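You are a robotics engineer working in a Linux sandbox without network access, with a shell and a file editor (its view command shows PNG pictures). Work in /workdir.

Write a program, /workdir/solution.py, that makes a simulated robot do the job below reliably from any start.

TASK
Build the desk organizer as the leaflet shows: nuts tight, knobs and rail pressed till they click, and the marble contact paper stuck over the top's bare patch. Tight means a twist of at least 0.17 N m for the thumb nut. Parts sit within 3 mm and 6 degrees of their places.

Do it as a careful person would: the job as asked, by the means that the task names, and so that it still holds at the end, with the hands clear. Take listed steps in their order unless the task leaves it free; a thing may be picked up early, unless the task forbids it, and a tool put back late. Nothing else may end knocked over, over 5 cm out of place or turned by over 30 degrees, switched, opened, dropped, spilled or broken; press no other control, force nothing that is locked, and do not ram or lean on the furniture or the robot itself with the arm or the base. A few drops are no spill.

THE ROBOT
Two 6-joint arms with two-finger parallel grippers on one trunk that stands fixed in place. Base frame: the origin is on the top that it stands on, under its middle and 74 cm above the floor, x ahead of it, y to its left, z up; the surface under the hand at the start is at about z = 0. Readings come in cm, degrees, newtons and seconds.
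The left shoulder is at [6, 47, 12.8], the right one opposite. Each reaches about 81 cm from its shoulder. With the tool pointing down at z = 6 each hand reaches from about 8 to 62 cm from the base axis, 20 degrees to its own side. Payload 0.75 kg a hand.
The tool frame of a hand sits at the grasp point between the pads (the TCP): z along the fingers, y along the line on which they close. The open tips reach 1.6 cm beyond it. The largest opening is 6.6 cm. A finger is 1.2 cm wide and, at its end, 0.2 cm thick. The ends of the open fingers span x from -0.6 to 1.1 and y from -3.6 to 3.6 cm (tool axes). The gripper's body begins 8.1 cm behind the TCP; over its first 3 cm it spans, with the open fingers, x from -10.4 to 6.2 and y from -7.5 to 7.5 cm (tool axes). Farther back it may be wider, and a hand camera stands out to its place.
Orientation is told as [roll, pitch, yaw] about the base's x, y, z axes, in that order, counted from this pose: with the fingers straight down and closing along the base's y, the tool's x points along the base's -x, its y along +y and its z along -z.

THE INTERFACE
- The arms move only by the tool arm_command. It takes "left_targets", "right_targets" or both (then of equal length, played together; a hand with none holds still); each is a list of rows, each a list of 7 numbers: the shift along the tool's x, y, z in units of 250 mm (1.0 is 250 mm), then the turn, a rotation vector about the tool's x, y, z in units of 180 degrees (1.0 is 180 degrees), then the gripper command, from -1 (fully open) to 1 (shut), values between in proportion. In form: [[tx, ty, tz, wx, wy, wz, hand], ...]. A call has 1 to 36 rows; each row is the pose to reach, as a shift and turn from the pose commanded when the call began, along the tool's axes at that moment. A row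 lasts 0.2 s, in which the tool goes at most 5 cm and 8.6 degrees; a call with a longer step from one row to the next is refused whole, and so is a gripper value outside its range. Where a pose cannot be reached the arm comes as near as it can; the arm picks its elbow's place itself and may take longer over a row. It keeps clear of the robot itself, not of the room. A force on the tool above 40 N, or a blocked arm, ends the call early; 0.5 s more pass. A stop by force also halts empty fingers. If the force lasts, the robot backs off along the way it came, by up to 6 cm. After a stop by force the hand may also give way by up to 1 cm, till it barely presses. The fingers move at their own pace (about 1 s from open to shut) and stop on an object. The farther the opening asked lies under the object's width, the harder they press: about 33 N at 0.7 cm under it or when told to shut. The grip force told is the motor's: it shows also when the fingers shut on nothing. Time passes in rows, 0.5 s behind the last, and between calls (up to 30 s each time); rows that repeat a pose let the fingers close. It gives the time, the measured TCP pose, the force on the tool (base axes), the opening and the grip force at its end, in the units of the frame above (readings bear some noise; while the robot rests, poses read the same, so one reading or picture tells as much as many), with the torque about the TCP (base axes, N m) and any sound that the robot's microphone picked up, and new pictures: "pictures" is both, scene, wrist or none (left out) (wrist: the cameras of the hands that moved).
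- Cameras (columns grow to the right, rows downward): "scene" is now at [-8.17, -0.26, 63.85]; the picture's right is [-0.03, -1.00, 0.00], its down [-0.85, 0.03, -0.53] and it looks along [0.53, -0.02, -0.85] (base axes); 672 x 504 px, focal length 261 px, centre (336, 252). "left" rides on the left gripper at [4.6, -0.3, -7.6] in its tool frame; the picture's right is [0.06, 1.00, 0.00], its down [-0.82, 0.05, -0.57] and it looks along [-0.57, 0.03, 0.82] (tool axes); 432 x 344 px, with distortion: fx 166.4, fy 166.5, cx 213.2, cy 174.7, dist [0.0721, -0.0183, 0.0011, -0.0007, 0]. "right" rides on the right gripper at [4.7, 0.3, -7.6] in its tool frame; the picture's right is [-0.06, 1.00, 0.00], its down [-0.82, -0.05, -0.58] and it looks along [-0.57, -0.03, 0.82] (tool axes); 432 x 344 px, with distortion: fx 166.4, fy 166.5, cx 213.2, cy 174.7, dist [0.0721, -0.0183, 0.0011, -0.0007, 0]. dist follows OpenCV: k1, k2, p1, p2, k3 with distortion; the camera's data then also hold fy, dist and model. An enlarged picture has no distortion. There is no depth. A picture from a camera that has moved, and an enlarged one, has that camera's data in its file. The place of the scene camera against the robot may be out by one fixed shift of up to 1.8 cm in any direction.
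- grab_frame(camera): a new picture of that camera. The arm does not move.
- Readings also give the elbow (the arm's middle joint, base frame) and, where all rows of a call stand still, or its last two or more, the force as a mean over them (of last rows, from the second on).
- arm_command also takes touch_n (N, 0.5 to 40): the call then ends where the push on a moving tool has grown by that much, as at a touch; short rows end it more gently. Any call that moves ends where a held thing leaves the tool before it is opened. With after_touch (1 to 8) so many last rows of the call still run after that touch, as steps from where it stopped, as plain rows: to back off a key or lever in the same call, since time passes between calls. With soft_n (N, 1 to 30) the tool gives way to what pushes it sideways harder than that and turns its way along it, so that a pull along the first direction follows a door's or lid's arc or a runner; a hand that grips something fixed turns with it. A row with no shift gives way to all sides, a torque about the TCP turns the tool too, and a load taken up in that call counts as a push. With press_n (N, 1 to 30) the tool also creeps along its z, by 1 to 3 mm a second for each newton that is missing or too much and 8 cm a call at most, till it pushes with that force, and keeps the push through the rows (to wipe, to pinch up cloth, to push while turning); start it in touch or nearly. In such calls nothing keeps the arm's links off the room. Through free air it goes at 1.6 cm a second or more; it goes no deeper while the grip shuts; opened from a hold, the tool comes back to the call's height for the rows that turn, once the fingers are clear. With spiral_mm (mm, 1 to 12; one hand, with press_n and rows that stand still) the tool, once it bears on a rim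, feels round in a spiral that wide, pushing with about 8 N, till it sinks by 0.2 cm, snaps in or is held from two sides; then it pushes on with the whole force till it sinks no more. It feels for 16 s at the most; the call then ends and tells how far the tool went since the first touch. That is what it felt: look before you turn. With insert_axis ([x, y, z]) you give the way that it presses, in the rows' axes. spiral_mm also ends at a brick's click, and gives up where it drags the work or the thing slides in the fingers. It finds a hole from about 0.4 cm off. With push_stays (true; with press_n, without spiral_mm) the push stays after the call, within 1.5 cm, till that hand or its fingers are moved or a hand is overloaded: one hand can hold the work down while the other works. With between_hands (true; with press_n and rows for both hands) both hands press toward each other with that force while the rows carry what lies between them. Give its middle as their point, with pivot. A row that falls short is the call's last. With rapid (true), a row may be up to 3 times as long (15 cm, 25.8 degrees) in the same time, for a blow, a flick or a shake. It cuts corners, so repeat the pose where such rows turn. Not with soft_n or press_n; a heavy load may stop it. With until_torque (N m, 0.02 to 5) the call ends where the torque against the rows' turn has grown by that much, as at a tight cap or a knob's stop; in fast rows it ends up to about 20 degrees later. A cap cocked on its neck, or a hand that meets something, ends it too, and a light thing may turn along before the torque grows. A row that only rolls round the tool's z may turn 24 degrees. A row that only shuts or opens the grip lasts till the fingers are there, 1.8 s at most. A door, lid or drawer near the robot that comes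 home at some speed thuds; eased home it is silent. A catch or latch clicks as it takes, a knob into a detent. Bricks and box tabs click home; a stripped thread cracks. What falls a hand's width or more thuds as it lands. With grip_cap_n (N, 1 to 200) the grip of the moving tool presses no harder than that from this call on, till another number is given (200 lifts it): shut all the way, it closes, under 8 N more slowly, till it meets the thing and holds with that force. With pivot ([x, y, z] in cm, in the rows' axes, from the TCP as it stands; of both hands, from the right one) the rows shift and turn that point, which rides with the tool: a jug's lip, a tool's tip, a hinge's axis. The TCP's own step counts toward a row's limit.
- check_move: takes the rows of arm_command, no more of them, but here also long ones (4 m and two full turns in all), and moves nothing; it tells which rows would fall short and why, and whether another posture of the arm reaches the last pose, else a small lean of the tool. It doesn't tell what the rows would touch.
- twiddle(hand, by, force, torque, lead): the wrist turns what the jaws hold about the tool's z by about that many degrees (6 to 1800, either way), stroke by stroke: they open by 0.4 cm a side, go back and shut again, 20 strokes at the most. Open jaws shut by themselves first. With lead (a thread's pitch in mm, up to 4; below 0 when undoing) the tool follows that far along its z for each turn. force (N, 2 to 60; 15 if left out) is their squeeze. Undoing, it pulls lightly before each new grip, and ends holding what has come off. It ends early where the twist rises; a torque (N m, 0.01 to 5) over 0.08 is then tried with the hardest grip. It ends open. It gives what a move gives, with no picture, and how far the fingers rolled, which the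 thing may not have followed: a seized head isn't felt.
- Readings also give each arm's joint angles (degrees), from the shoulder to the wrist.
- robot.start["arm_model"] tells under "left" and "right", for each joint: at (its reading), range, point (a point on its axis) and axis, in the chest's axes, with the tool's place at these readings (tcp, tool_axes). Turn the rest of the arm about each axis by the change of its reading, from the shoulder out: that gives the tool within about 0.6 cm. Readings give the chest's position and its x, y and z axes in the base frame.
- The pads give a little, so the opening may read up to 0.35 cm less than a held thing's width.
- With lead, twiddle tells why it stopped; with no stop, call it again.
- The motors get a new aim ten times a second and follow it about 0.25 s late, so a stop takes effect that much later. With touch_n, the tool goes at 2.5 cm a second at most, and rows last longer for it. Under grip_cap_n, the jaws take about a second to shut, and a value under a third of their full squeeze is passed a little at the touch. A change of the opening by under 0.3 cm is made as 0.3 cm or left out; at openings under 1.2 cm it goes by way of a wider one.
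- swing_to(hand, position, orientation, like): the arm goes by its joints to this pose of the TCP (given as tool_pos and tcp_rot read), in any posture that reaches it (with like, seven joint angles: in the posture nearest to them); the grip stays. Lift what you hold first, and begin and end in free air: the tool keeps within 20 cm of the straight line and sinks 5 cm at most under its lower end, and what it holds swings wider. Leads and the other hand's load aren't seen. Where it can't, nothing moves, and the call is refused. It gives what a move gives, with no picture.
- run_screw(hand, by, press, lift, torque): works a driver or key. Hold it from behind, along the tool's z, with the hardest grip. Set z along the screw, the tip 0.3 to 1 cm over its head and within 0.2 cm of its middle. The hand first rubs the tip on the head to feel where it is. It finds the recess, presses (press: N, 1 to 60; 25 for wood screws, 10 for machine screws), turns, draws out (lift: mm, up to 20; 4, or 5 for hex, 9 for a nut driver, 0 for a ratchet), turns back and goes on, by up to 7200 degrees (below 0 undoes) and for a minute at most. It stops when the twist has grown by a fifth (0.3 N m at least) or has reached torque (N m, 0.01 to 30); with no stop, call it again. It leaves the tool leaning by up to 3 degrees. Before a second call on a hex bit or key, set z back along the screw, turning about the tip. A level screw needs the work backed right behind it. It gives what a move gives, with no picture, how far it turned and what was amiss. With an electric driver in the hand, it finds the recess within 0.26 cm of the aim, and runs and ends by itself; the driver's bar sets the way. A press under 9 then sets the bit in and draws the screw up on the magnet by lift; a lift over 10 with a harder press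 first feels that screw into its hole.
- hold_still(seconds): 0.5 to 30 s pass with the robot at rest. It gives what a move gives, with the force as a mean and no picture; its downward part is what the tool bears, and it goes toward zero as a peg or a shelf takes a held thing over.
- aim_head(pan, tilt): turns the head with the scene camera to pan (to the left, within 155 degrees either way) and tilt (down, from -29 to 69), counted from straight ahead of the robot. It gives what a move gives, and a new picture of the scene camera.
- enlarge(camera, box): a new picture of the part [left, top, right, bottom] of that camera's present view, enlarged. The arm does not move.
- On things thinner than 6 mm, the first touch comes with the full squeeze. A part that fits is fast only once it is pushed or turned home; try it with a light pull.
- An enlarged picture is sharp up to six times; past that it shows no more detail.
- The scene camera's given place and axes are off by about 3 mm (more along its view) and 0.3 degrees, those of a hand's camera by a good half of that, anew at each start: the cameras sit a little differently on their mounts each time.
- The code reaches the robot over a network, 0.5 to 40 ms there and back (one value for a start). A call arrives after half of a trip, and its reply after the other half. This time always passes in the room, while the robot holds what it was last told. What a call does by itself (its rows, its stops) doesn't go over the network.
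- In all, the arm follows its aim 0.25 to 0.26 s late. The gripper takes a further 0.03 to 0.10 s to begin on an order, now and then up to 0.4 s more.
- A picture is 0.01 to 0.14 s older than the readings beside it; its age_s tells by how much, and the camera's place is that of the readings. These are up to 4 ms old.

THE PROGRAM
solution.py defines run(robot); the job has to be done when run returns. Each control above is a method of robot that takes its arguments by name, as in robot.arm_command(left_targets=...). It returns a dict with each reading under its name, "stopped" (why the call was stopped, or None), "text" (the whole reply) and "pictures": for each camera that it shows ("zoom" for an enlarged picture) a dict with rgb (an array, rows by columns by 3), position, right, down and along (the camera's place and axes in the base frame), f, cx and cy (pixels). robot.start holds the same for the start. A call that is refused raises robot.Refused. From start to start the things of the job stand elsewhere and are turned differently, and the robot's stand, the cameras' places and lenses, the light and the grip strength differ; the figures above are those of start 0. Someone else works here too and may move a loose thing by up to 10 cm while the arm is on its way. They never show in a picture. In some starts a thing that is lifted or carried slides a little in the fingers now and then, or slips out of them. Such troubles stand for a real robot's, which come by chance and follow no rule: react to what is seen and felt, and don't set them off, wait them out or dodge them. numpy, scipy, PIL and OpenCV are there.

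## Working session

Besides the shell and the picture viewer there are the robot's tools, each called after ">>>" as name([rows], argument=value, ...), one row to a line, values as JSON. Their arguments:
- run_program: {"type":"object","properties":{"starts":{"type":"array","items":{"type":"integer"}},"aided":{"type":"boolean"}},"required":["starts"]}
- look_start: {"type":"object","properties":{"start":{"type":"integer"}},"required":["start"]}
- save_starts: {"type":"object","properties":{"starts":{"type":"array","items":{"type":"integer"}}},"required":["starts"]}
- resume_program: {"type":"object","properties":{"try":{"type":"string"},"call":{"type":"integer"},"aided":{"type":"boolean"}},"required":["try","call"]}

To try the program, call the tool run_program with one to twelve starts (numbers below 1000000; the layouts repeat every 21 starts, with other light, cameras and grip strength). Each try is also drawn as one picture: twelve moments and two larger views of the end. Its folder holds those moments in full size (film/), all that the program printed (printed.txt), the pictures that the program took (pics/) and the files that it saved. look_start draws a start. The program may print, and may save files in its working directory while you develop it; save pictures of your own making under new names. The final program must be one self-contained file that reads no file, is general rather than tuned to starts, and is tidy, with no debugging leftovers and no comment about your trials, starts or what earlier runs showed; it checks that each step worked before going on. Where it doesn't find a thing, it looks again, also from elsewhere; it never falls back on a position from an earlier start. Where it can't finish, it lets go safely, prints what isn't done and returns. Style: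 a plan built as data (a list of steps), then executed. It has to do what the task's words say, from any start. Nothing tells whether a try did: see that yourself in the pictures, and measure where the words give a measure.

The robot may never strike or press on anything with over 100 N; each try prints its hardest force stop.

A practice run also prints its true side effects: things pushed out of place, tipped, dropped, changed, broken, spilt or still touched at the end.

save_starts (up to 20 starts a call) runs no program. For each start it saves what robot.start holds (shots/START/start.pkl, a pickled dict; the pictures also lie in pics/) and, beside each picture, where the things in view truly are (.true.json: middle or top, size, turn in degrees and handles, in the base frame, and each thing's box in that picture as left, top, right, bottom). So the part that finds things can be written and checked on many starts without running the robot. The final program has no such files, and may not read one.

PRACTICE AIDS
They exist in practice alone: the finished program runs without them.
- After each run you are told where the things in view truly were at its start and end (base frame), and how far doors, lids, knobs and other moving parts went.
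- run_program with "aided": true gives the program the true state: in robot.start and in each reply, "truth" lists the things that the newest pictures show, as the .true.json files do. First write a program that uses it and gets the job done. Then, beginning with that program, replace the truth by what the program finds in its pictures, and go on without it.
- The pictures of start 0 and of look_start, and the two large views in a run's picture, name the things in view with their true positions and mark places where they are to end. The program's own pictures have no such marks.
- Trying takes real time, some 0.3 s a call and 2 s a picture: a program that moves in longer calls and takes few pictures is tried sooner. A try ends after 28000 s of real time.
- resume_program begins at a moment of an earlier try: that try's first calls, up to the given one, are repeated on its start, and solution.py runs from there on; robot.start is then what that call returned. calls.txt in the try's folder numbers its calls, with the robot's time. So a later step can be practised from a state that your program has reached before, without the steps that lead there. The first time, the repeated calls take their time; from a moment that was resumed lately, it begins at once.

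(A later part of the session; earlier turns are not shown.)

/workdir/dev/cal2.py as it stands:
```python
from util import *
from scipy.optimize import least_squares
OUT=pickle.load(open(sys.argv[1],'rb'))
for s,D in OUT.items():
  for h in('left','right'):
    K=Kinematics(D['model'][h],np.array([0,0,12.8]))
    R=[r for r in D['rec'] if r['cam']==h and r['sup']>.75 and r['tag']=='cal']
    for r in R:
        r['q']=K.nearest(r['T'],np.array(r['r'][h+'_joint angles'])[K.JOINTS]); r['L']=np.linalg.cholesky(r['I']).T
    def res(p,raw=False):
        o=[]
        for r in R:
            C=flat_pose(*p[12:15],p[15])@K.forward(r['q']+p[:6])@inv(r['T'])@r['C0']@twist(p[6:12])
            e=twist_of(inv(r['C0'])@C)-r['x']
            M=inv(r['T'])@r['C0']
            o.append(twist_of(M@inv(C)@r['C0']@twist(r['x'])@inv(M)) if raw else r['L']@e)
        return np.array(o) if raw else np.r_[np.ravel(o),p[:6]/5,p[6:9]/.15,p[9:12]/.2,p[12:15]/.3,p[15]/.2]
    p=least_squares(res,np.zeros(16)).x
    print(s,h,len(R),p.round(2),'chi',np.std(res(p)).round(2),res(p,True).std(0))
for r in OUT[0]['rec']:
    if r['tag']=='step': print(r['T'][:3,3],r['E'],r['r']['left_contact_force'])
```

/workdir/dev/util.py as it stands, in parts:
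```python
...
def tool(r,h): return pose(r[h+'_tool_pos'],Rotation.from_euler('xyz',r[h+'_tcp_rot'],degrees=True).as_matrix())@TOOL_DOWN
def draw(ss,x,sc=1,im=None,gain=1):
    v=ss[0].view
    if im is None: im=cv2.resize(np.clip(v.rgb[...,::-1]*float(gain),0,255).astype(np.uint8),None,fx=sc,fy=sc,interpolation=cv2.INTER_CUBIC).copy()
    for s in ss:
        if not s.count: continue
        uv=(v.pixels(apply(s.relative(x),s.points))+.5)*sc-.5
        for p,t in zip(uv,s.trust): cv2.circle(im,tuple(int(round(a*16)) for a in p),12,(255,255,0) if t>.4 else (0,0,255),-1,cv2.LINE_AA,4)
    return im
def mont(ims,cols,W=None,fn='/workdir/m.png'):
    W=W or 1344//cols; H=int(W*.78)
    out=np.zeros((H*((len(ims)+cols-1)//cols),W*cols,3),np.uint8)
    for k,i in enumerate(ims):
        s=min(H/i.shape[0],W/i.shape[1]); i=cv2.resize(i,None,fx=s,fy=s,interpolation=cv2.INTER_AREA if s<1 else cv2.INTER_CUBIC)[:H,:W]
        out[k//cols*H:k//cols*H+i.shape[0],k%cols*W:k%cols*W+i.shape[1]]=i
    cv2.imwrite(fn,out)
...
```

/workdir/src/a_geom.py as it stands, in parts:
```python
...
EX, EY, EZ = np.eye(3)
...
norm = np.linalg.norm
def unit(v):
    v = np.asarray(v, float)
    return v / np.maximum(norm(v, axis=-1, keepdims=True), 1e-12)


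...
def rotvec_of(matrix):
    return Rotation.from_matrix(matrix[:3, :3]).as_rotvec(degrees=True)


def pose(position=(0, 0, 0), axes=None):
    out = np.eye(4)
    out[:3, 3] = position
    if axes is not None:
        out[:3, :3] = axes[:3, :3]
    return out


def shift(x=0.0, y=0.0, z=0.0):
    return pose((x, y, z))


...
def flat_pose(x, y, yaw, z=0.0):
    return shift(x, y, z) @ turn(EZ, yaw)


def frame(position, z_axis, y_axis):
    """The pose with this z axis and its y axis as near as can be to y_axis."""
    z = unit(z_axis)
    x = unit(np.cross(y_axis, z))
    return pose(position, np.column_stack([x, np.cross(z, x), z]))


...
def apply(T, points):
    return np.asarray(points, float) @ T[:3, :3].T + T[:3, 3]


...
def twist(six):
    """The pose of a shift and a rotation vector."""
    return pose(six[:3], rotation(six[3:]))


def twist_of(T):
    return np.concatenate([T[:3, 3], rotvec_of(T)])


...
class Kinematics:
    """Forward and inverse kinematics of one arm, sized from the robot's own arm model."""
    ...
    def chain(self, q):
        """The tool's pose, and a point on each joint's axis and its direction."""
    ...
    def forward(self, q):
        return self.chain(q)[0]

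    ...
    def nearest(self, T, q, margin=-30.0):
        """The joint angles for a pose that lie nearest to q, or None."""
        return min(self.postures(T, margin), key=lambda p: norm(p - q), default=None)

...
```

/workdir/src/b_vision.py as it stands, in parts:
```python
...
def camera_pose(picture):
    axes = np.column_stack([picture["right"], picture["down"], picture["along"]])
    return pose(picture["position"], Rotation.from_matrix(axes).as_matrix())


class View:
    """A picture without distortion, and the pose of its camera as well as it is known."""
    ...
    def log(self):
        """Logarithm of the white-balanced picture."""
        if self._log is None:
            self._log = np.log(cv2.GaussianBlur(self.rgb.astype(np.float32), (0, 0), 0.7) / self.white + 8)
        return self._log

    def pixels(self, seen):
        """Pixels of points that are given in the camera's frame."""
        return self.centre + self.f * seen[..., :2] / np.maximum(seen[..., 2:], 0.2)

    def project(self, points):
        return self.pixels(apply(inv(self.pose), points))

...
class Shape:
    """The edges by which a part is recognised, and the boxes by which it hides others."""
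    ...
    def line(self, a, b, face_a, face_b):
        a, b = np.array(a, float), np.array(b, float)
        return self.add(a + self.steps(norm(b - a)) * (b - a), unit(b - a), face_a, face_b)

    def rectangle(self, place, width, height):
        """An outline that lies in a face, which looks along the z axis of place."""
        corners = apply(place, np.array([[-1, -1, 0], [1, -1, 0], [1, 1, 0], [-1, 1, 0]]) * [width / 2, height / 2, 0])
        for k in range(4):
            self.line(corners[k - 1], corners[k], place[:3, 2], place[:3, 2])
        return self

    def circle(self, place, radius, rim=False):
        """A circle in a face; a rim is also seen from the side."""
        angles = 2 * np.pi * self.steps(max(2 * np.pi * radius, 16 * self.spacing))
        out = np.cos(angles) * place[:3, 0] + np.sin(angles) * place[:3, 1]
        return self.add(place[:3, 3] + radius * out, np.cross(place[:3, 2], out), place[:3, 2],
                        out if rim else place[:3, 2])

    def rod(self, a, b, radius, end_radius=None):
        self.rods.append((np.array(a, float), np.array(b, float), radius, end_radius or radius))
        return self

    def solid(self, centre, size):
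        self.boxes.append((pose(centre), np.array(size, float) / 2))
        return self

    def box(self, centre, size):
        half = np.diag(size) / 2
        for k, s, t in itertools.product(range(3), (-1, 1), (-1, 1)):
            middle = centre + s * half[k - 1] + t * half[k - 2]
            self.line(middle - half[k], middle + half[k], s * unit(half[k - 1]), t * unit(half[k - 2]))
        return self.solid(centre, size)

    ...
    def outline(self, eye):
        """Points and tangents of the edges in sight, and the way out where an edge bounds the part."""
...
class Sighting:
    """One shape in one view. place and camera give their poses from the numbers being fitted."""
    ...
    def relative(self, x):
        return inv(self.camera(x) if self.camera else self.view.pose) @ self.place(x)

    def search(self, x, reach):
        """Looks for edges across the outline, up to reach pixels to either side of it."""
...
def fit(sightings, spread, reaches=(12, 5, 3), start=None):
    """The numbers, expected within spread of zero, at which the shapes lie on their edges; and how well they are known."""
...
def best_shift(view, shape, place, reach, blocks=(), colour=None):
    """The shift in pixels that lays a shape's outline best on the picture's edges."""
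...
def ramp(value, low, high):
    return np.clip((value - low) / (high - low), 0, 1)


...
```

View /workdir/m.png

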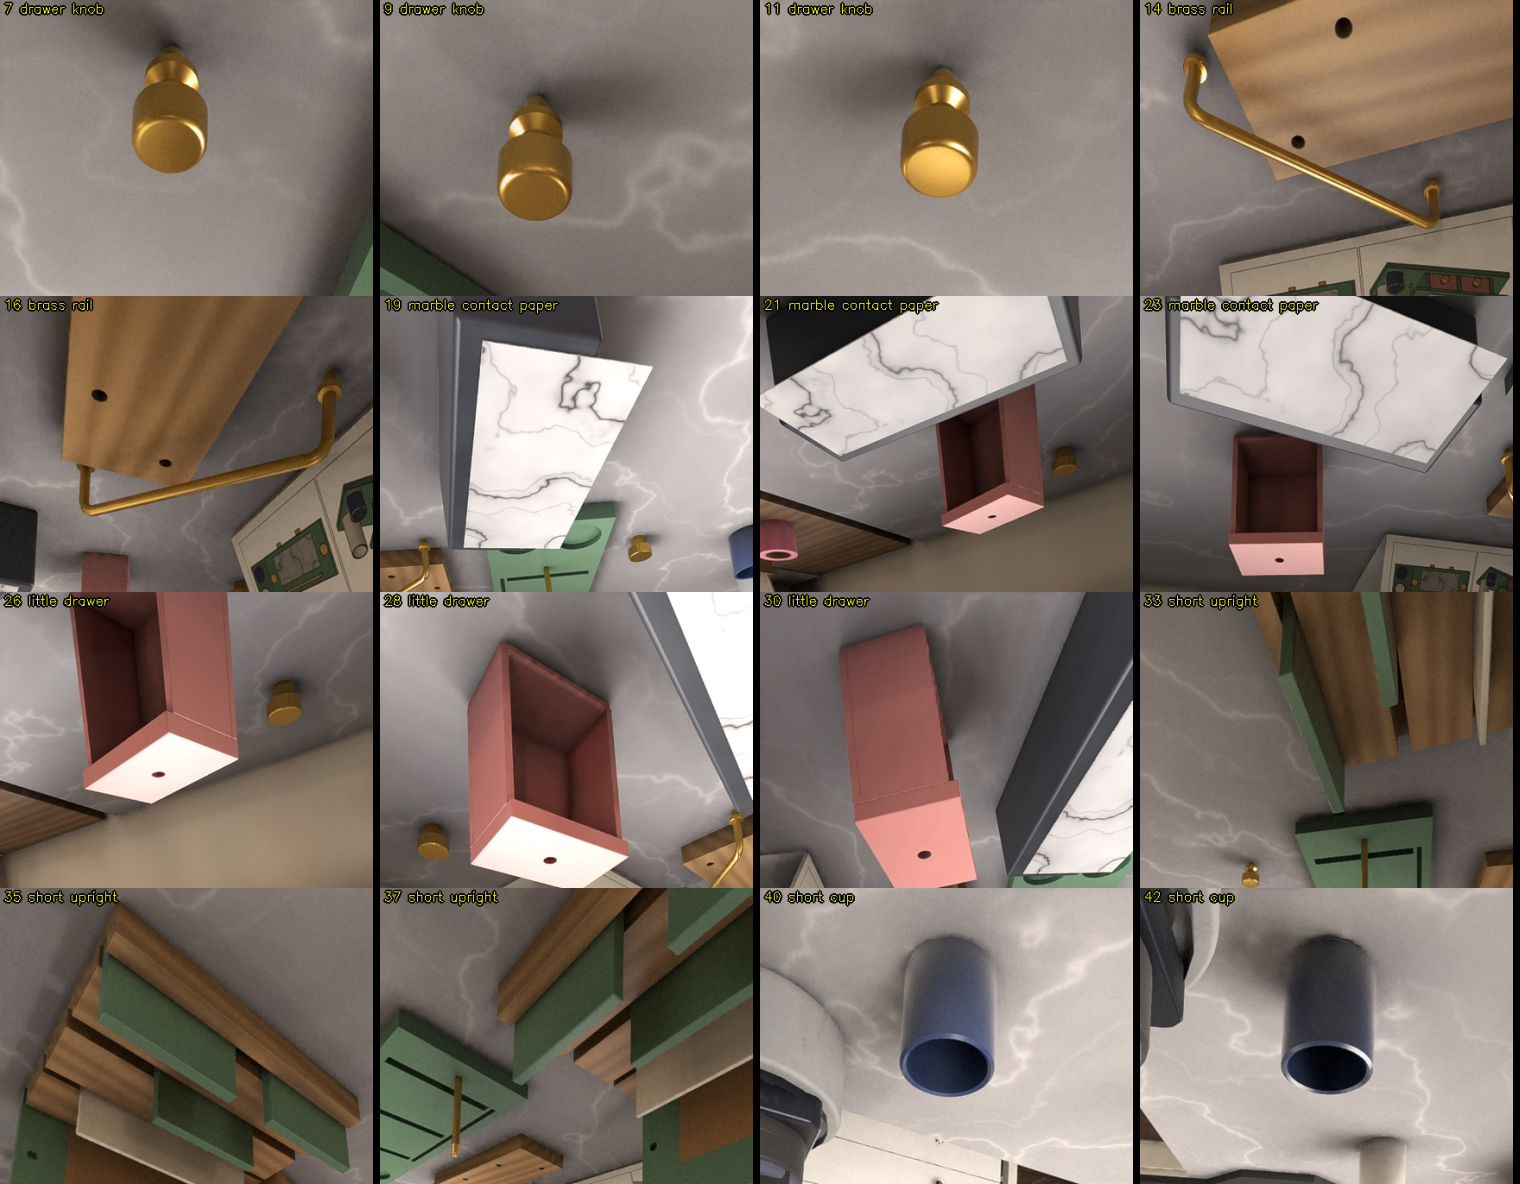

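```bash
cd /workdir; cat > dev/dims.py <<'E'
from util import *
from scipy.optimize import least_squares
def fingermask(v,raw=dict(f=166.4,c=np.array([212.7,174.2]))):
    m=np.zeros(v.rgb.shape[:2],np.uint8)
    P=[np.array([[0,135],[160,120],[170,160],[100,344],[0,344]]),np.array([[432,135],[262,120],[255,160],[320,344],[432,344]])]
    cv2.fillPoly(m,[((p-raw['c'])/raw['f']*v.f+v.centre).astype(int) for p in P],1);v.masked=m
def lock(v,B,TB,colour,reach=50,sp=[1.5]*3+[6]*3):
    d=best_shift(v,B,TB,reach,colour=colour); C0=v.pose.copy()
    S=Sighting(v,B,lambda x:TB,lambda x:C0@twist(x),colour=colour);S.search(np.zeros(6),2)
    X=apply(TB,S.points.mean(0))
    a=unit(apply(inv(C0),X));b=unit(np.r_[(v.project(X)+d-v.centre)/v.f,1])
    x,I=fit([S],sp,(24,16,10,6,4,2),np.r_[0,0,0,np.degrees(np.cross(b,a))])
    return S,x,I
def fitdims(make,d0,views,TB,colour,sd=.3,its=4,reach=5):
    """views have good poses; returns dims"""
    keys=list(d0);d=np.array([d0[k] for k in keys],float)
    for it in range(its):
        B=make(**dict(zip(keys,d)));Bs=[make(**dict(zip(keys,d+1e-4*e))) for e in np.eye(len(d))]
        H=np.eye(len(d))/sd**2;g=np.zeros(len(d));out=[]
        for v in views:
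            C0=v.pose.copy();S=Sighting(v,B,lambda x:TB,lambda x,C0=C0:C0@twist(x),colour=colour)
            x,I=fit([S],[1]*3+[3]*3,(reach,) if it<its-1 else (3,));v.pose=C0@twist(x);out.append((S,x))
            T=S.relative(x);eye=inv(T)[:3,3];P0=B.outline(eye)[0]
            idx=np.argmin(norm(S.points[:,None]-P0[None],axis=2),1)
            f=lambda T,P:(v.pixels(apply(T,P))*S.normals).sum(1);n0=f(T,S.points)
            Jp=np.column_stack([(f(S.relative(x+1e-4*e),S.points)-n0)/1e-4 for e in np.eye(6)])
            cols=[]
            for b in Bs:
                P=b.outline(eye)[0]
                P=P[idx] if len(P)==len(P0) else P[np.argmin(norm(S.points[:,None]-P[None],axis=2),1)]
                cols.append((f(T,P)-n0)/1e-4*(norm(P-S.points,axis=1)<.01))
            Jd=np.column_stack(cols);w=S.trust[:,None]
            A=(Jp*w).T@Jp+np.eye(6);Jd=Jd-Jp@np.linalg.solve(A,(Jp*w).T@Jd)
            H+=(Jd*w).T@Jd;g+=(Jd*w).T@S.miss
        d=d+np.linalg.solve(H,g)
    print({k:round(float(v),3) for k,v in zip(keys,d)});return out
E
cat > dev/cal3.py <<'E'
from dims import *
from cal1 import base_shape
def mk(h,sx,pitch,sy,sw,sl,by,bw,cx,cy,cr,st,sr,sty,L,W,bl):
    S=Shape(0.51).box(np.array([0,0,h/2]),[L,W,h])
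    for k in(-1,0,1): S.rectangle(shift(sx+k*pitch,sy,h),sw,sl)
    S.rectangle(shift(sx,by,h),bl,bw)
    for k in(-1,1):
        S.circle(shift(cx,k*cy,h),cr); S.rod([sx+k*st,sty,h+.3],[sx+k*st,sty,8.2],sr)
    return S
d0=dict(h=1.2,sx=-3.5,pitch=8.0,sy=-0.4,sw=.88,sl=9.48,by=4.9,bw=.48,cx=12.5,cy=2.9,cr=2.26,st=10.2,sr=.28,sty=0,L=31,W=12,bl=16.88)
B=mk(**d0);OUT={}
for s in (2,13):
    L=pickle.load(open(f'runs/006_start{s}/log.pkl','rb'))
    t=[t for t in L[0][3]['truth'] if t['name']=='organizer base'][0];TB=flat_pose(*t['centre'][:2],t['yaw'])
    rec=[];views=[]
    for n,tag,k,r,_ in L[1:]:
        if 'left_tool_pos' in r: last=r
        if n=='swing_to' and tag: qc=tag[1]
        if n=='enlarge' and tag=='cal':
            p=r['pictures']['zoom'];cam=k['camera'];v=View(p,camera_pose(p));fingermask(v);C0=v.pose.copy()
            S,x,I=lock(v,B,TB,green)
            v.pose=C0@twist(x)
            if S.support>.8: views.append(v)
            rec.append(dict(cam=cam,tag=tag,T=tool(last,cam),C0=C0,x=x,I=I,sup=S.support,qc=qc,r={k:v for k,v in last.items() if k.startswith(cam)}))
    print(np.array([r['sup'] for r in rec]).round(2))
    out=fitdims(mk,d0,views,TB,None)
    OUT[s]=dict(rec=rec,model=L[0][3]['arm_model'],TB=TB)
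mont([draw([S],x,1.5) for S,x in out[8:20:3]],2)
pickle.dump(OUT,open('dev/cal3.pkl','wb'))
E
python3 dev/cal3.py; sed -i '/^for r in OUT\[0\]/,$d' dev/cal2.py; python3 dev/cal2.py dev/cal3.pkl
```

```text
[0.97 0.97 0.89 0.92 0.91 0.88 0.91 0.97 0.91 0.97 0.97 0.9  0.91 0.88 0.88 0.87 0.92 0.91 0.93 0.91 0.93 0.94 0.96 0.89 0.95 0.94 0.92 0.96 0.88 0.96 1.   0.97 0.93 0.93 0.93 0.93 0.89 0.93 0.9
 1.  ]
{'h': 1.342, 'sx': -3.377, 'pitch': 7.934, 'sy': -0.39, 'sw': 0.835, 'sl': 9.363, 'by': 4.867, 'bw': 0.406, 'cx': 12.384, 'cy': 2.876, 'cr': 2.232, 'st': 10.118, 'sr': 0.25, 'sty': 0.002, 'L': 30.748, 'W': 11.914, 'bl': 16.689}
[0.97 0.94 0.94 0.85 0.92 0.96 0.96 0.91 1.   0.9  0.93 0.9  0.88 0.87 0.87 0.9  0.9  0.92 0.87 0.91 0.97 0.98 1.   0.92 0.98 0.98 0.97 0.97 0.96 0.95 0.98 0.96 0.97 0.91 0.94 0.91 0.91 0.88 0.96
 0.92]
{'h': 1.298, 'sx': -3.379, 'pitch': 7.941, 'sy': -0.398, 'sw': 0.842, 'sl': 9.366, 'by': 4.868, 'bw': 0.391, 'cx': 12.396, 'cy': 2.874, 'cr': 2.233, 'st': 10.122, 'sr': 0.251, 'sty': 0.005, 'L': 30.776, 'W': 11.926, 'bl': 16.697}
2 left 20 [-0.77 -0.03  0.16  0.81  2.79  0.97 -0.05 -0.24  0.55  0.02  0.17  0.13  0.56  0.14 -0.44 -0.31] chi 1.49 [0.063 0.082 0.07  0.244 0.206 0.1  ]
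2 right 20 [ 0.56 -0.02 -0.06 -2.27  1.11 -2.63 -0.04 -0.25 -0.28 -0.1   0.18  0.09  0.09  0.33  0.11 -0.39] chi 1.8 [0.233 0.123 0.062 0.45  0.956 0.104]
13 left 20 [-0.43 -0.21  0.06  0.78  1.33  0.95  0.13 -0.28  0.12  0.14  0.11  0.04  0.18  0.29 -0.11 -0.49] chi 1.32 [0.273 0.128 0.049 0.386 0.801 0.087]
13 right 20 [ 0.92  0.6   0.05 -3.54  0.6  -2.18  0.06  0.05  0.2  -0.01 -0.07 -0.04  0.27  0.35  0.26 -0.1 ] chi 1.62 [0.095 0.145 0.052 0.453 0.297 0.146]
```

```bash
cd /workdir; sed -i 's/^d0=.*/d0=dict(h=1.2,sx=-3.4,pitch=8.0,sy=-0.4,sw=.85,sl=9.45,by=4.9,bw=.44,cx=12.5,cy=2.9,cr=2.25,st=10.2,sr=.25,sty=0,L=31,W=12,bl=16.84)/; s/    print(np.array(\[r\[.sup.*//' dev/cal3.py; python3 dev/cal3.py
cat > dev/cal2.py <<'E'
from util import *
from scipy.optimize import least_squares
OUT=pickle.load(open(sys.argv[1],'rb'))
def grav(K,q):
    T,P,A=K.chain(q)
    ms=[(0.8,(P[1]+2*P[2])/3,1),(0.73,(P[2]+P[4])/2+(P[4]-P[2])*.1,2),(0.75,P[4]+T[:3,2]*9,4)]
    return np.array([sum(m*-9.81*np.cross(A[j],p-P[j])[2]/100 for m,p,k in ms if k>=j) for j in range(6)])
for s,D in OUT.items():
  for h in('left','right'):
    K=Kinematics(D['model'][h],np.array([0,0,12.8]))
    R=[r for r in D['rec'] if r['cam']==h and r['sup']>.75 and r['tag']=='cal']
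    prev=np.zeros(6)
    for r in R:
        r['q']=K.nearest(r['T'],np.array(r['r'][h+'_joint angles'])[K.JOINTS]); r['L']=np.linalg.cholesky(r['I']).T; r['g']=grav(K,r['q']); r['dir']=np.sign(r['q']-prev);prev=r['q']
    for name,feat in dict(none=lambda r,p:0,grav=lambda r,p:p[:6]*r['g'],sgn=lambda r,p:p[:6]*np.tanh(r['g']/.03),dir=lambda r,p:p[:6]*r['dir'],harm=lambda r,p:p[:6]*np.sin(np.radians(r['q']))+p[6:]*np.cos(np.radians(r['q'])),gd=lambda r,p:p[:6]*np.tanh(r['g']/.03)+p[6:]*r['dir']).items():
      def res(p,raw=False):
        o=[]
        for r in R:
            C=flat_pose(*p[12:15],p[15])@K.forward(r['q']+p[:6]+feat(r,p[16:]))@inv(r['T'])@r['C0']@twist(p[6:12])
            e=twist_of(inv(r['C0'])@C)-r['x']
            M=inv(r['T'])@r['C0']
            o.append(twist_of(shift(z=-12)@M@inv(C)@r['C0']@twist(r['x'])@inv(M)@shift(z=12)) if raw else r['L']@e)
        return np.array(o) if raw else np.r_[np.ravel(o),p[:6]/5,p[6:9]/.15,p[9:12]/.2,p[12:15]/.3,p[15]/.2,p[16:]/1]
      p=least_squares(res,np.zeros(28),loss='soft_l1',max_nfev=15).x
      print(s,h,name,p[:16].round(2) if name=='none' else p[16:].round(2),'chi',np.median(abs(res(p)[:-28])*1.48).round(2),(np.median(abs(res(p,True)),0)*1.48).round(2))
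    e=np.array([r['q']-r['qc'] for r in R])
    print(' sag,band,res',[ (*np.linalg.lstsq(A:=np.array([[r['g'][j],-r['dir'][j]] for r in R]),e[:,j],rcond=1e-3)[0].round(2).tolist(),round(float(np.std(e[:,j]-A@np.linalg.lstsq(A,e[:,j])[0])),2)) for j in range(6)])
E
python3 dev/cal2.py dev/cal3.pkl
```

```text
{'h': 1.35, 'sx': -3.399, 'pitch': 7.988, 'sy': -0.394, 'sw': 0.841, 'sl': 9.423, 'by': 4.897, 'bw': 0.409, 'cx': 12.468, 'cy': 2.894, 'cr': 2.246, 'st': 10.185, 'sr': 0.257, 'sty': 0.003, 'L': 30.955, 'W': 11.994, 'bl': 16.809}
{'h': 1.301, 'sx': -3.378, 'pitch': 7.936, 'sy': -0.398, 'sw': 0.842, 'sl': 9.361, 'by': 4.866, 'bw': 0.39, 'cx': 12.387, 'cy': 2.873, 'cr': 2.232, 'st': 10.116, 'sr': 0.252, 'sty': 0.006, 'L': 30.755, 'W': 11.919, 'bl': 16.687}
2 left none [-0.65  0.21  0.7   0.73  2.32  0.36 -0.01 -0.48  0.71 -0.09  0.28 -0.22  0.74 -0.21  0.01  0.38] chi 2.22 [0.04 0.07 0.06 0.21 0.31 0.17]
2 left grav [ 0.    0.05  0.33 -0.22  0.03  0.    0.    0.    0.    0.    0.    0.  ] chi 4.67 [0.13 0.12 0.21 0.7  0.55 0.22]
2 left sgn [-0.    0.13  0.36 -0.16  0.12  0.    0.    0.    0.    0.    0.    0.  ] chi 3.52 [0.11 0.1  0.19 0.59 0.55 0.16]
2 left dir [-0.08  0.01 -0.03 -0.09  0.    0.05  0.    0.    0.    0.    0.    0.  ] chi 1.67 [0.04 0.03 0.05 0.21 0.23 0.12]
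2 left harm [-0.41 -0.19 -0.1   0.03  1.14  0.02  0.06  0.25  0.12  0.34  0.34 -0.02] chi 1.0 [0.02 0.04 0.04 0.14 0.19 0.06]
2 left gd [ 0.    0.15  0.35 -0.15  0.15  0.   -0.01  0.04 -0.06 -0.02  0.03  0.07] chi 4.07 [0.1  0.07 0.26 0.75 0.65 0.15]
 sag,band,res [(0.0, 0.28, 0.11), (0.16, 0.58, 0.24), (0.16, 0.36, 0.32), (0.63, 0.15, 0.19), (0.36, 0.07, 0.2), (0.0, 0.37, 0.18)]
2 right none [ 0.61  0.01  0.34 -2.12  0.71 -1.18 -0.08 -0.33 -0.13 -0.08  0.71 -0.9   0.26 -0.16  0.8  -0.05] chi 3.78 [0.06 0.06 0.06 0.26 0.28 0.62]
2 right grav [ 0.   -0.02  0.04  0.22 -0.17  0.    0.    0.    0.    0.    0.    0.  ] chi 1.69 [0.04 0.08 0.07 0.3  0.36 0.12]
2 right sgn [ 0.   -0.13  0.06  0.05 -0.    0.    0.    0.    0.    0.    0.    0.  ] chi 1.12 [0.02 0.02 0.04 0.24 0.43 0.09]
2 right dir [ 0.   -0.05 -0.06 -0.01 -0.05 -0.04  0.    0.    0.    0.    0.    0.  ] chi 2.36 [0.06 0.02 0.05 0.24 0.32 0.4 ]
2 right harm [ 0.24 -0.05 -0.14 -0.33  0.38  0.09  0.34  0.08 -0.19 -0.96 -0.12  0.04] chi 1.32 [0.03 0.07 0.03 0.24 0.36 0.11]
2 right gd [-0.    0.01  0.25 -0.06 -0.18 -0.   -0.03 -0.11 -0.07 -0.08 -0.14 -0.27] chi 3.78 [0.09 0.11 0.22 0.6  0.35 0.48]
 sag,band,res [(0.0, 0.23, 0.1), (0.17, 0.69, 0.2), (0.13, 0.23, 0.39), (0.75, 0.09, 0.14), (0.3, 0.13, 0.25), (0.0, 0.32, 0.18)]
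13 left none [-0.37  0.16 -0.04  0.83  1.4   0.39  0.12 -0.29  0.08  0.06  0.28 -0.27  0.29  0.07  0.13 -0.28] chi 0.73 [0.02 0.03 0.03 0.17 0.2  0.04]
13 left grav [0.   0.01 0.   0.02 0.08 0.   0.   0.   0.   0.   0.   0.  ] chi 1.3 [0.05 0.07 0.08 0.15 0.2  0.06]
13 left sgn [-0.    0.1   0.02  0.02  0.1   0.    0.    0.    0.    0.    0.    0.  ] chi 1.96 [0.07 0.05 0.09 0.45 0.33 0.12]
13 left dir [-0.   -0.01 -0.01 -0.02 -0.01  0.    0.    0.    0.    0.    0.    0.  ] chi 0.6 [0.02 0.02 0.03 0.1  0.15 0.03]
13 left harm [-0.16 -0.13 -0.04 -0.02  0.18 -0.01 -0.21  0.04  0.11 -0.02  0.19  0.01] chi 0.68 [0.02 0.02 0.01 0.11 0.14 0.03]
13 left gd [ 0.    0.09  0.05 -0.01  0.11 -0.    0.03 -0.02  0.01 -0.01  0.   -0.02] chi 1.91 [0.05 0.05 0.11 0.53 0.39 0.11]
 sag,band,res [(0.0, 0.22, 0.09), (0.16, 0.62, 0.18), (0.18, 0.28, 0.28), (0.62, 0.16, 0.22), (0.84, 0.03, 0.2), (0.0, 0.41, 0.24)]
13 right none [ 0.53  0.28  0.43 -2.51  0.25 -1.03 -0.05 -0.03  0.3  -0.03  0.48 -0.89  0.5  -0.17  0.92 -0.  ] chi 4.63 [0.13 0.13 0.24 1.26 0.87 0.62]
13 right grav [ 0.    0.02  0.05  0.15 -0.2   0.    0.    0.    0.    0.    0.    0.  ] chi 1.93 [0.05 0.04 0.04 0.28 0.28 0.1 ]
13 right sgn [-0.    0.15  0.32  0.07 -0.09  0.    0.    0.    0.    0.    0.    0.  ] chi 2.6 [0.04 0.04 0.05 0.26 0.4  0.36]
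13 right dir [ 0.01 -0.05  0.    0.04 -0.01  0.01  0.    0.    0.    0.    0.    0.  ] chi 1.45 [0.05 0.05 0.05 0.23 0.16 0.13]
13 right harm [ 0.37 -0.01  0.16  0.01  0.18 -0.22  0.27  0.24  0.09 -1.46 -0.11 -0.13] chi 3.34 [0.08 0.1  0.1  0.68 0.43 0.39]
13 right gd [ 0.    0.14  0.26  0.11  0.01 -0.   -0.02 -0.07 -0.15 -0.01  0.02  0.04] chi 2.45 [0.07 0.09 0.07 0.32 0.28 0.27]
 sag,band,res [(0.0, 0.19, 0.09), (0.16, 0.67, 0.19), (0.16, 0.34, 0.31), (1.19, 0.01, 0.11), (0.38, 0.09, 0.17), (0.0, 0.35, 0.17)]
```

```bash
cd /workdir; python3 - <<'E'
s=open('dev/cal2.py').read()
s=s.replace("      p=least_squares(res,np.zeros(28),loss='soft_l1',max_nfev=15).x","""      p=np.zeros(28)
      for it in range(7):
        r0=res(p);J=np.column_stack([(res(p+1e-3*e)-r0)/1e-3 for e in np.eye(28)]);w=np.ones(len(r0))
        if it: w[:-28]=np.repeat(1/(1+(r0[:-28].reshape(-1,6)**2).mean(1)/1.),6)
        p-=np.linalg.solve((J.T*w)@J,(J.T*w)@r0)""")
s=s.replace("p[16:].round(2),","p[16:(28 if name in('harm','gd') else 22)].round(2),")
s=s[:s.index("    e=np.array([r['q']")]
open('dev/cal2.py','w').write(s)
E
python3 dev/cal2.py dev/cal3.pkl
```

```text
2 left none [-0.83  0.18  0.08  0.79  2.83  0.95 -0.05 -0.2   0.51  0.04  0.16  0.13  0.53  0.   -0.43 -0.24] chi 0.76 [0.02 0.02 0.04 0.09 0.18 0.04]
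2 left grav [ 0.   -0.02 -0.28 -0.19 -0.04  0.  ] chi 0.72 [0.02 0.02 0.04 0.1  0.18 0.04]
2 left sgn [ 0.    0.01  0.    0.01 -0.    0.  ] chi 0.73 [0.02 0.02 0.04 0.1  0.18 0.05]
2 left dir [-0.01  0.   -0.01 -0.01  0.    0.  ] chi 0.76 [0.02 0.02 0.04 0.1  0.18 0.03]
2 left harm [ 0.65  0.17 -0.33 -0.01  0.37 -0.01  0.19  0.53 -0.1  -0.44  0.09 -0.02] chi 0.64 [0.02 0.02 0.03 0.08 0.16 0.04]
2 left gd [ 0.    0.01  0.01  0.02  0.    0.   -0.01  0.   -0.01 -0.01  0.   -0.  ] chi 0.8 [0.02 0.02 0.04 0.08 0.16 0.04]
2 right none [ 0.59 -0.02 -0.06 -2.2   1.08 -2.56  0.02 -0.23 -0.21 -0.    0.08  0.04  0.15  0.2   0.14 -0.41] chi 1.04 [0.02 0.03 0.05 0.21 0.4  0.08]
2 right grav [ 0.   -0.03  0.03  0.18  0.21  0.  ] chi 0.89 [0.01 0.03 0.03 0.29 0.36 0.08]
2 right sgn [ 0.   -0.   -0.    0.01  0.01  0.  ] chi 1.12 [0.02 0.03 0.04 0.24 0.39 0.08]
2 right dir [-0.01 -0.01  0.01 -0.01 -0.01 -0.03] chi 0.93 [0.02 0.02 0.03 0.24 0.37 0.11]
2 right harm [-0.6   0.12 -0.25  0.09  0.28 -0.02 -0.35  0.37 -0.25  0.6   0.07  0.02] chi 0.97 [0.01 0.03 0.04 0.21 0.41 0.09]
2 right gd [ 0.    0.   -0.01  0.01 -0.    0.   -0.01 -0.01  0.01 -0.01 -0.02 -0.02] chi 0.91 [0.02 0.03 0.03 0.23 0.35 0.11]
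13 left none [-0.44  0.06  0.02  0.77  1.33  0.94  0.13 -0.28  0.1   0.1   0.1   0.04  0.18  0.17 -0.13 -0.31] chi 0.6 [0.02 0.02 0.03 0.1  0.17 0.02]
13 left grav [0.   0.01 0.1  0.26 0.22 0.  ] chi 0.63 [0.01 0.02 0.03 0.1  0.16 0.02]
13 left sgn [0.   0.   0.   0.02 0.02 0.  ] chi 0.59 [0.02 0.02 0.03 0.09 0.19 0.03]
13 left dir [-0.   -0.01 -0.01 -0.02 -0.01  0.01] chi 0.55 [0.02 0.02 0.03 0.11 0.16 0.03]
13 left harm [ 0.13  0.02 -0.   -0.02  0.13 -0.01 -0.01 -0.08  0.01  0.01  0.01  0.01] chi 0.58 [0.02 0.02 0.02 0.09 0.15 0.03]
13 left gd [ 0.    0.    0.   -0.01  0.01  0.    0.   -0.01 -0.01 -0.03 -0.01  0.01] chi 0.54 [0.02 0.02 0.03 0.1  0.15 0.03]
13 right none [ 0.95  0.36  0.13 -3.52  0.59 -2.18  0.04  0.02  0.27  0.   -0.03 -0.02  0.3   0.25  0.27 -0.24] chi 0.98 [0.02 0.02 0.02 0.18 0.15 0.08]
13 right grav [ 0.   -0.03 -0.26 -0.02  0.22  0.  ] chi 0.93 [0.01 0.02 0.02 0.14 0.18 0.1 ]
13 right sgn [ 0.    0.01  0.01  0.01 -0.01  0.  ] chi 1.06 [0.02 0.02 0.02 0.19 0.16 0.08]
13 right dir [-0.    0.   -0.01 -0.01  0.   -0.02] chi 1.07 [0.02 0.02 0.02 0.17 0.15 0.09]
13 right harm [-0.07 -0.03 -0.18 -0.02  0.21 -0.01  0.06 -0.04 -0.18  0.23 -0.04 -0.03] chi 0.83 [0.01 0.02 0.03 0.14 0.21 0.09]
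13 right gd [ 0.    0.01  0.01  0.   -0.01  0.   -0.    0.   -0.    0.    0.   -0.02] chi 0.97 [0.02 0.02 0.02 0.17 0.15 0.1 ]
```

```bash
cd /workdir; cat > dev/fing.py <<'E'
from dims import *
ims=[]
for h in('left','right'):
    acc=[]
    for s in range(20):
        d=pickle.load(open(f'shots/{s}/start.pkl','rb'));p=d['pictures'][h]
        v=View(p,inv(tool(d,h))@camera_pose(p));acc.append((v.rgb,v.pose))
    v.rgb=np.median([a[0] for a in acc],0).astype(np.uint8);v.pose=np.mean([a[1] for a in acc],0);print(v.pose[:3,3],np.std([a[1][:3,3] for a in acc],0))
    im=cv2.resize(np.clip(v.rgb[...,::-1]*1.7,0,255).astype(np.uint8),None,fx=4,fy=4,interpolation=cv2.INTER_CUBIC)
    for sy in(-1,1):
      for P in [(-.6,3.3,1.6),(1.1,3.3,1.6),(1.1,3.6,1.6),(0,3.3,0),(0,3.3,1.6),(-1.1,3.3,0),(-1.6,3.3,-1.6),(1.6,3.3,0),(1.6,4.2,0)]:
        u=(v.project(np.array(P)*[1,sy,1])+.5)*4;cv2.circle(im,(int(u[0]),int(u[1])),3,(0,0,255),-1)
    ims.append(im[440:880,200:1530])
cv2.imwrite('m.png',np.vstack(ims))
L=pickle.load(open('runs/006_start2/log.pkl','rb'));print((inv(tool(L[0][3],'left'))@camera_pose(L[0][3]['pictures']['left']))[:3,3])
for r in pickle.load(open('dev/cal3.pkl','rb'))[2]['rec'][:4]: print(twist_of(inv(r['T'])@r['C0']))
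E
python3 dev/fing.py
```

```text
[ 4.613 -0.287 -7.594] [0.079 0.09  0.015]
[ 4.645  0.249 -7.57 ] [0.087 0.065 0.018]
[ 4.585 -0.214 -7.581]
[  4.527  -0.246  -7.603 -27.978 -26.453  83.756]
[  4.548  -0.255  -7.565 -28.009 -26.513  83.688]
[  4.738  -0.333  -7.605 -28.14  -26.512  83.771]
[  4.638  -0.371  -7.618 -28.041 -26.464  83.776]
```

View /workdir/m.png

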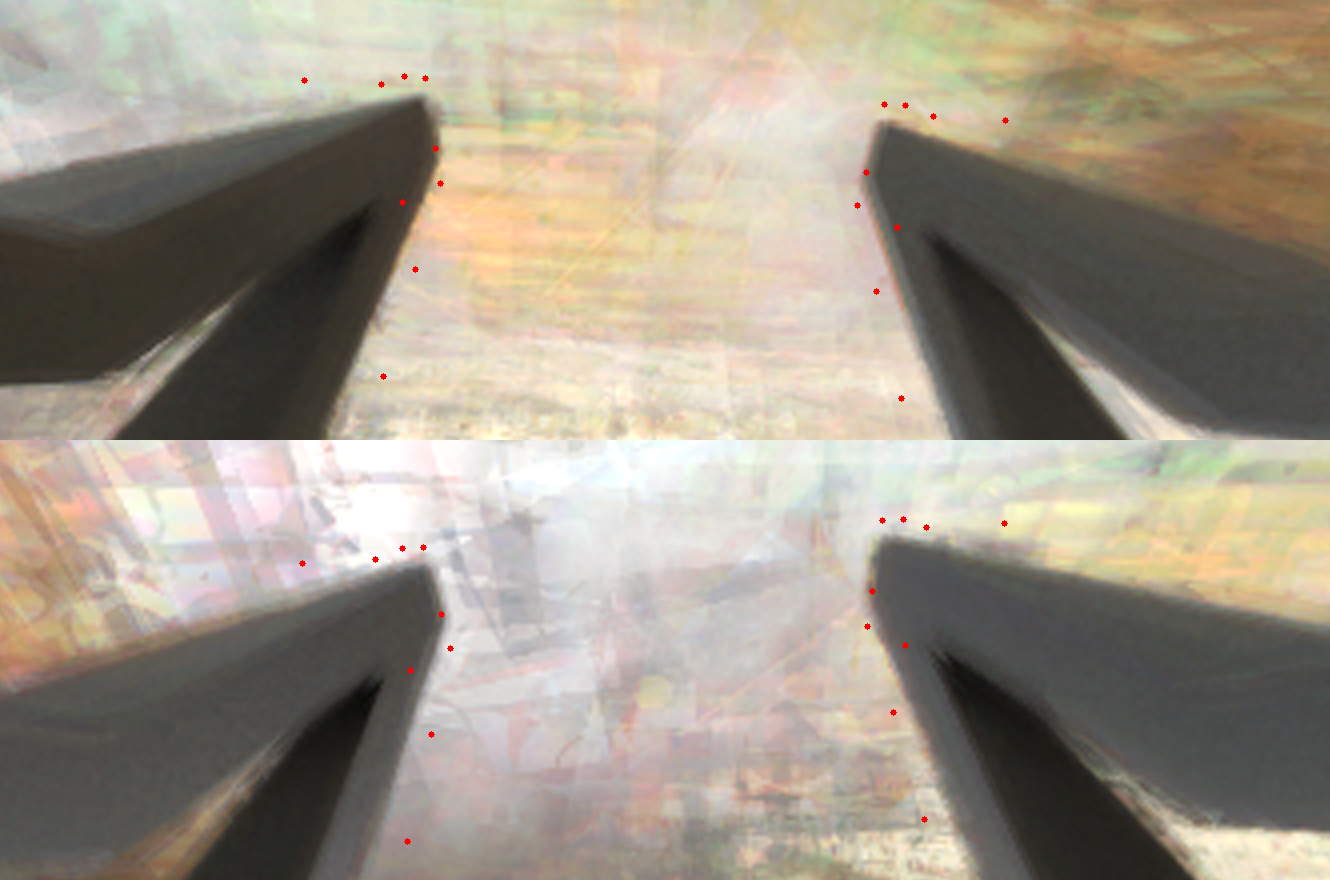

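```bash
cd /workdir; cat > dev/t.py <<'E'
from util import *
O=pickle.load(open('dev/cal3.pkl','rb'))
R=O[2]['rec'][:20]
for r in R[::2]: print(twist_of(inv(r['T'])@r['C0']),r['T'][:3,2].round(1))
O=pickle.load(open('dev/cal1.pkl','rb'))
for r in [r for r in O[0]['rec'] if r['tag']=='step'][:8]: print(twist_of(inv(r['T'])@r['C0']))
L=pickle.load(open('runs/005_start0/log.pkl','rb'))
ims=[r['pictures']['left']['rgb'][110:170,120:310,::-1] for n,t,k,r,_ in L if t=='step' and r['pictures']]
print([ (np.round(cv2.phaseCorrelate(np.float32(ims[0][:,:64].max(2)<60),np.float32(i[:,:64].max(2)<60))[0],1).tolist()) for i in ims[:8]])
E
python3 dev/t.py; sed -e "s/@inv(r\['T'\])@r\['C0'\]@twist(p\[6:12\])/@inv(R[0]['T'])@R[0]['C0']@twist(p[6:12])/" dev/cal2.py > dev/cal2b.py; python3 dev/cal2b.py dev/cal3.pkl | grep none
```

```text
[  4.527  -0.246  -7.603 -27.978 -26.453  83.756] [ 0.  -0.1 -1. ]
[  4.738  -0.333  -7.605 -28.14  -26.512  83.771] [-0.1 -0.1 -1. ]
[  4.723  -0.327  -7.592 -28.103 -26.451  83.759] [-0.1  0.1 -1. ]
[  4.531  -0.284  -7.583 -27.899 -26.371  83.684] [ 0.3  0.  -0.9]
[  4.731  -0.343  -7.591 -28.166 -26.408  83.732] [-0.2  0.1 -1. ]
[  4.633  -0.151  -7.586 -27.988 -26.569  83.708] [ 0.  0. -1.]
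[  4.685  -0.172  -7.624 -27.952 -26.623  83.68 ] [ 0.  -0.5 -0.8]
[  4.604  -0.2    -7.614 -27.975 -26.554  83.599] [ 0.5 -0.4 -0.8]
[  4.545  -0.193  -7.619 -27.886 -26.454  83.636] [ 0.3 -0.4 -0.9]
[  4.611  -0.222  -7.608 -28.009 -26.494  83.619] [ 0.5 -0.3 -0.8]
[  4.729  -0.366  -7.598 -27.977 -26.456  83.686]
[  4.742  -0.363  -7.602 -28.03  -26.394  83.716]
[  4.752  -0.399  -7.615 -27.959 -26.449  83.707]
[  4.709  -0.382  -7.59  -27.999 -26.381  83.726]
[  4.72   -0.384  -7.59  -27.991 -26.377  83.789]
[  4.743  -0.395  -7.582 -28.064 -26.433  83.801]
[  4.703  -0.331  -7.612 -27.991 -26.491  83.767]
[  4.733  -0.342  -7.573 -27.957 -26.451  83.772]
[[-0.0, -0.0], [0.0, 0.0], [-0.2, 0.1], [-0.2, 0.5], [0.5, -0.7], [0.3, 0.5], [0.4, 0.4], [-0.1, 0.0]]
2 left none [-0.75  0.07  0.06  0.75  2.86  1.09 -0.06 -0.33  0.46 -0.05  0.18  0.13  0.6   0.12 -0.47 -0.32] chi 0.63 [0.02 0.02 0.03 0.06 0.18 0.04]
2 right none [ 0.42  0.06 -0.04 -2.18  1.14 -2.75  0.1  -0.24 -0.26 -0.04  0.1   0.05  0.15  0.23  0.15 -0.41] chi 0.87 [0.02 0.02 0.03 0.2  0.35 0.1 ]
13 left none [-0.42  0.02 -0.01  0.83  1.31  0.99  0.19 -0.38  0.02  0.05  0.23  0.12  0.24  0.11 -0.19 -0.36] chi 0.61 [0.02 0.01 0.03 0.09 0.14 0.06]
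13 right none [ 1.03  0.55  0.08 -3.51  0.64 -2.16  0.07  0.12  0.29 -0.09 -0.   -0.02  0.28  0.17  0.25 -0.19] chi 1.24 [0.01 0.03 0.04 0.17 0.19 0.1 ]
```

```bash
cd /workdir; cat > dev/fing2.py <<'E'
from dims import *
def mk(x0,x1,y0,ya,xb,yb):
    S=Shape(0.12)
    for s in(-1,1):
        n=np.array([0,-s,0.])
        S.line((x0,s*y0,1.6),(x1,s*y0,1.6),n,EZ).line((x0,s*y0,1.6),(-1.3,s*ya,-1.5),n,np.array([-.9,0,.4])).line((x1,s*(y0+.2),1.6),(xb,s*yb,-.5),EX,np.array([0,s*.8,.6]))
    return S
dark=lambda log:ramp(-log.mean(-1),-4.9,-4.3)
d=dict(x0=-.1,x1=.8,y0=3.3,ya=3.55,xb=1.45,yb=4.6)
V=[]
for h in('left','right'):
    for s in range(20):
        D=pickle.load(open(f'shots/{s}/start.pkl','rb'));p=D['pictures'][h];V.append(View(p,inv(tool(D,h))@camera_pose(p)))
    m=np.mean([twist_of(v.pose) for v in V[-20:]],0);print(m)
    for v in V[-20:]: v.own=v.pose; v.pose=twist(m)
keys=list(d);dv=np.array(list(d.values()))
for it in range(5):
    B=mk(*dv);H=np.eye(6)*10;g=0;X=[]
    for v in V:
        S=Sighting(v,B,lambda x:np.eye(4),lambda x:twist(np.r_[x[:3],0,0,0])@v.pose@twist(np.r_[0,0,0,x[3:]]))
        x,I=fit([S],[.15]*3+[.17]*3,(6,4,2));X.append(np.r_[x,S.support,v.own[:3,3]-v.pose[:3,3]])
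        T=S.relative(x);f=lambda T,P:(v.pixels(apply(T,P))*S.normals).sum(1)
        r=f(T,S.points)+S.miss-f(inv(v.pose),S.points)
        J=[]
        for e in np.eye(6):
            P=mk(*(dv+1e-4*e)).rows[:,0];P=P[np.argmin(norm(S.points[:,None]-P[None],axis=2),1)];J.append((f(T,P)-f(T,S.points))/1e-4)
        J=np.array(J).T;H=H+(J.T*S.trust)@J;g=g+(J.T*S.trust)@r
    dv=dv+np.linalg.solve(H,g)
print(dv);X=np.array(X);print(X.mean(0),X.std(0));print(X[[2,13,22,33]]);print(np.corrcoef(X[:,0],X[:,7])[0,1],np.corrcoef(X[:,1],X[:,8])[0,1])
E
python3 dev/fing2.py
```

```text
[  4.613  -0.287  -7.594 -28.083 -26.418  83.634]
[  4.645   0.249  -7.57  -26.87  -28.506  90.222]
[-0.105  0.673  3.311  3.63   1.891 -0.246]
[ 0.023  0.002  0.045  0.01  -0.007  0.024  0.79   0.    -0.    -0.   ] [0.144 0.072 0.176 0.021 0.022 0.068 0.05  0.083 0.078 0.017]
[[-0.056 -0.019  0.494  0.021 -0.003  0.047  0.833 -0.029  0.072  0.013]
 [ 0.168  0.154  0.059  0.059  0.033  0.031  0.793 -0.027 -0.089  0.003]
 [ 0.297  0.047 -0.189  0.011  0.025 -0.037  0.847 -0.109 -0.022 -0.005]
 [-0.125  0.063  0.212 -0.027  0.023 -0.093  0.887  0.103 -0.052  0.001]]
-0.1501378565391696 -0.08364939013654345
```

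```bash
cd /workdir; sed -i 's/H=np.eye(6)\*10;/H=np.diag([10,10,10,10,10,1e9]);/' dev/fing2.py; python3 dev/fing2.py | sed -n 3,4p
python3 - <<'E'
s=open('src/a_geom.py').read()
s=s.replace('''    return Rotation.from_matrix(matrix[:3, :3]).as_rotvec(degrees=True)
''','''    skew = np.array([matrix[2, 1] - matrix[1, 2], matrix[0, 2] - matrix[2, 0], matrix[1, 0] - matrix[0, 1]]) / 2
    cosine = (matrix[0, 0] + matrix[1, 1] + matrix[2, 2] - 1) / 2
    if cosine < -0.9:
        return Rotation.from_matrix(matrix[:3, :3]).as_rotvec(degrees=True)
    sine = max(norm(skew), 1e-12)
    return skew * np.degrees(np.arctan2(sine, cosine)) / sine
''')
open('src/a_geom.py','w').write(s)
E
cat > dev/dims2.py <<'E'
from dims import *
L=pickle.load(open('runs/006_start0/log.pkl','rb'))
tr=lambda n:[t for t in L[0][3]['truth'] if t['name']==n]
def V(i): p=L[i][3]['pictures']['zoom'];return View(p,camera_pose(p))
def SV(n):
    j=json.load(open(f'runs/004_start0/pics/{n:03d}_zoom.json'));j['rgb']=cv2.imread(f'runs/004_start0/pics/{n:03d}_zoom.png')[...,::-1].copy()
    return View(j,camera_pose(j)@twist(np.array([0.048,-0.53,0.972,-0.298,0.983,0.065])))
def go(mk,d,views,T,reach=60,**k):
    for v in views:
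        C0=v.pose.copy();S,x,I=lock(v,mk(**d),T,None,reach,sp=[.7]*3+[2]*3 if v.f<1000 else [.3]*6);v.pose=C0@twist(x)
    return [draw([S],x) for S,x in fitdims(mk,d,views,T,None,**k)]
ims=[]
def stand(L_,W,cy,H):
    S=Shape(.31).box(np.array([0,cy,H/2-6]),[L_,W,H]).rectangle(shift(z=.03),15.6,7.4).solid([0,0,0],[15.6,7.4,.06]);return S
ims+=go(stand,dict(L_=16.8,W=5.4,cy=1.6,H=6),[V(19),V(21),V(23),SV(7)],flat_pose(35.8,-26.8,-98,6))[::3]
def drawer(t,bh,w):
    S=Shape(.31).box(np.array([0,0,9.7-t/2]),[7,4.7,t]).box(np.array([0,-2.35+bh/2,(9.7-t)/2]),[7,bh,9.7-t]).circle(shift(z=9.7),.32)
    S.rectangle(frame([0,-2.35+bh,(9.7-t+w)/2],EY,EZ),7-2*w,9.7-t-w);return S
ims+=go(drawer,dict(t=1,bh=4.1,w=.4),[V(26),V(28),V(30),SV(8)],flat_pose(48.3,-28.7,103))[1::2]
def rack(pw,py,hx,hr,rx,ry,rr,RL,RH,y0):
    S=Shape(.41).box(np.array([0,0,6.6]),[22.8,.8,11.6]).box(np.array([0,-4.6,3.6]),[16.8,.4,5.6])
    for x,y in((0,-9.2),(6.3,-13.8),(-6.3,-13.8)): S.box(np.array([x,y,3.6]),[9.4,.8,5.6])
    F=frame([0,-.4,6.6],-EY,EZ)
    S.rectangle(F@shift(y=py-3.5),pw,7)
    for s in(-1,1): S.circle(F@shift(s*hx,0),hr).circle(F@shift(s*rx,ry),rr)
    S.box(np.array([0,(y0+1.8)/2,RH/2]),[RL,1.8-y0,RH]);return S
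ims+=go(rack,dict(pw=15,py=2.2,hx=10.2,hr=.37,rx=7,ry=4.3,rr=.35,RL=24,RH=2.4,y0=-15.6),[SV(5),V(35),V(37)],flat_pose(42,36.1,-81),reach=30,its=6)[:2]
mont(ims,3,480)
E
python3 dev/dims2.py
```

```text
[-0.1    0.815  3.307  3.63   1.206  4.6  ]
[ 0.004  0.001  0.003  0.003 -0.003  0.002  0.994  0.    -0.    -0.   ] [0.161 0.071 0.166 0.023 0.019 0.061 0.009 0.083 0.078 0.017]
{'L_': 16.772, 'W': 5.577, 'cy': 1.715, 'H': 5.974}
{'t': 0.916, 'bh': 4.318, 'w': 0.394}
{'pw': 15.056, 'py': 2.441, 'hx': 10.22, 'hr': 0.355, 'rx': 6.977, 'ry': 4.57, 'rr': 0.251, 'RL': 23.555, 'RH': 2.3, 'y0': -15.359}
```

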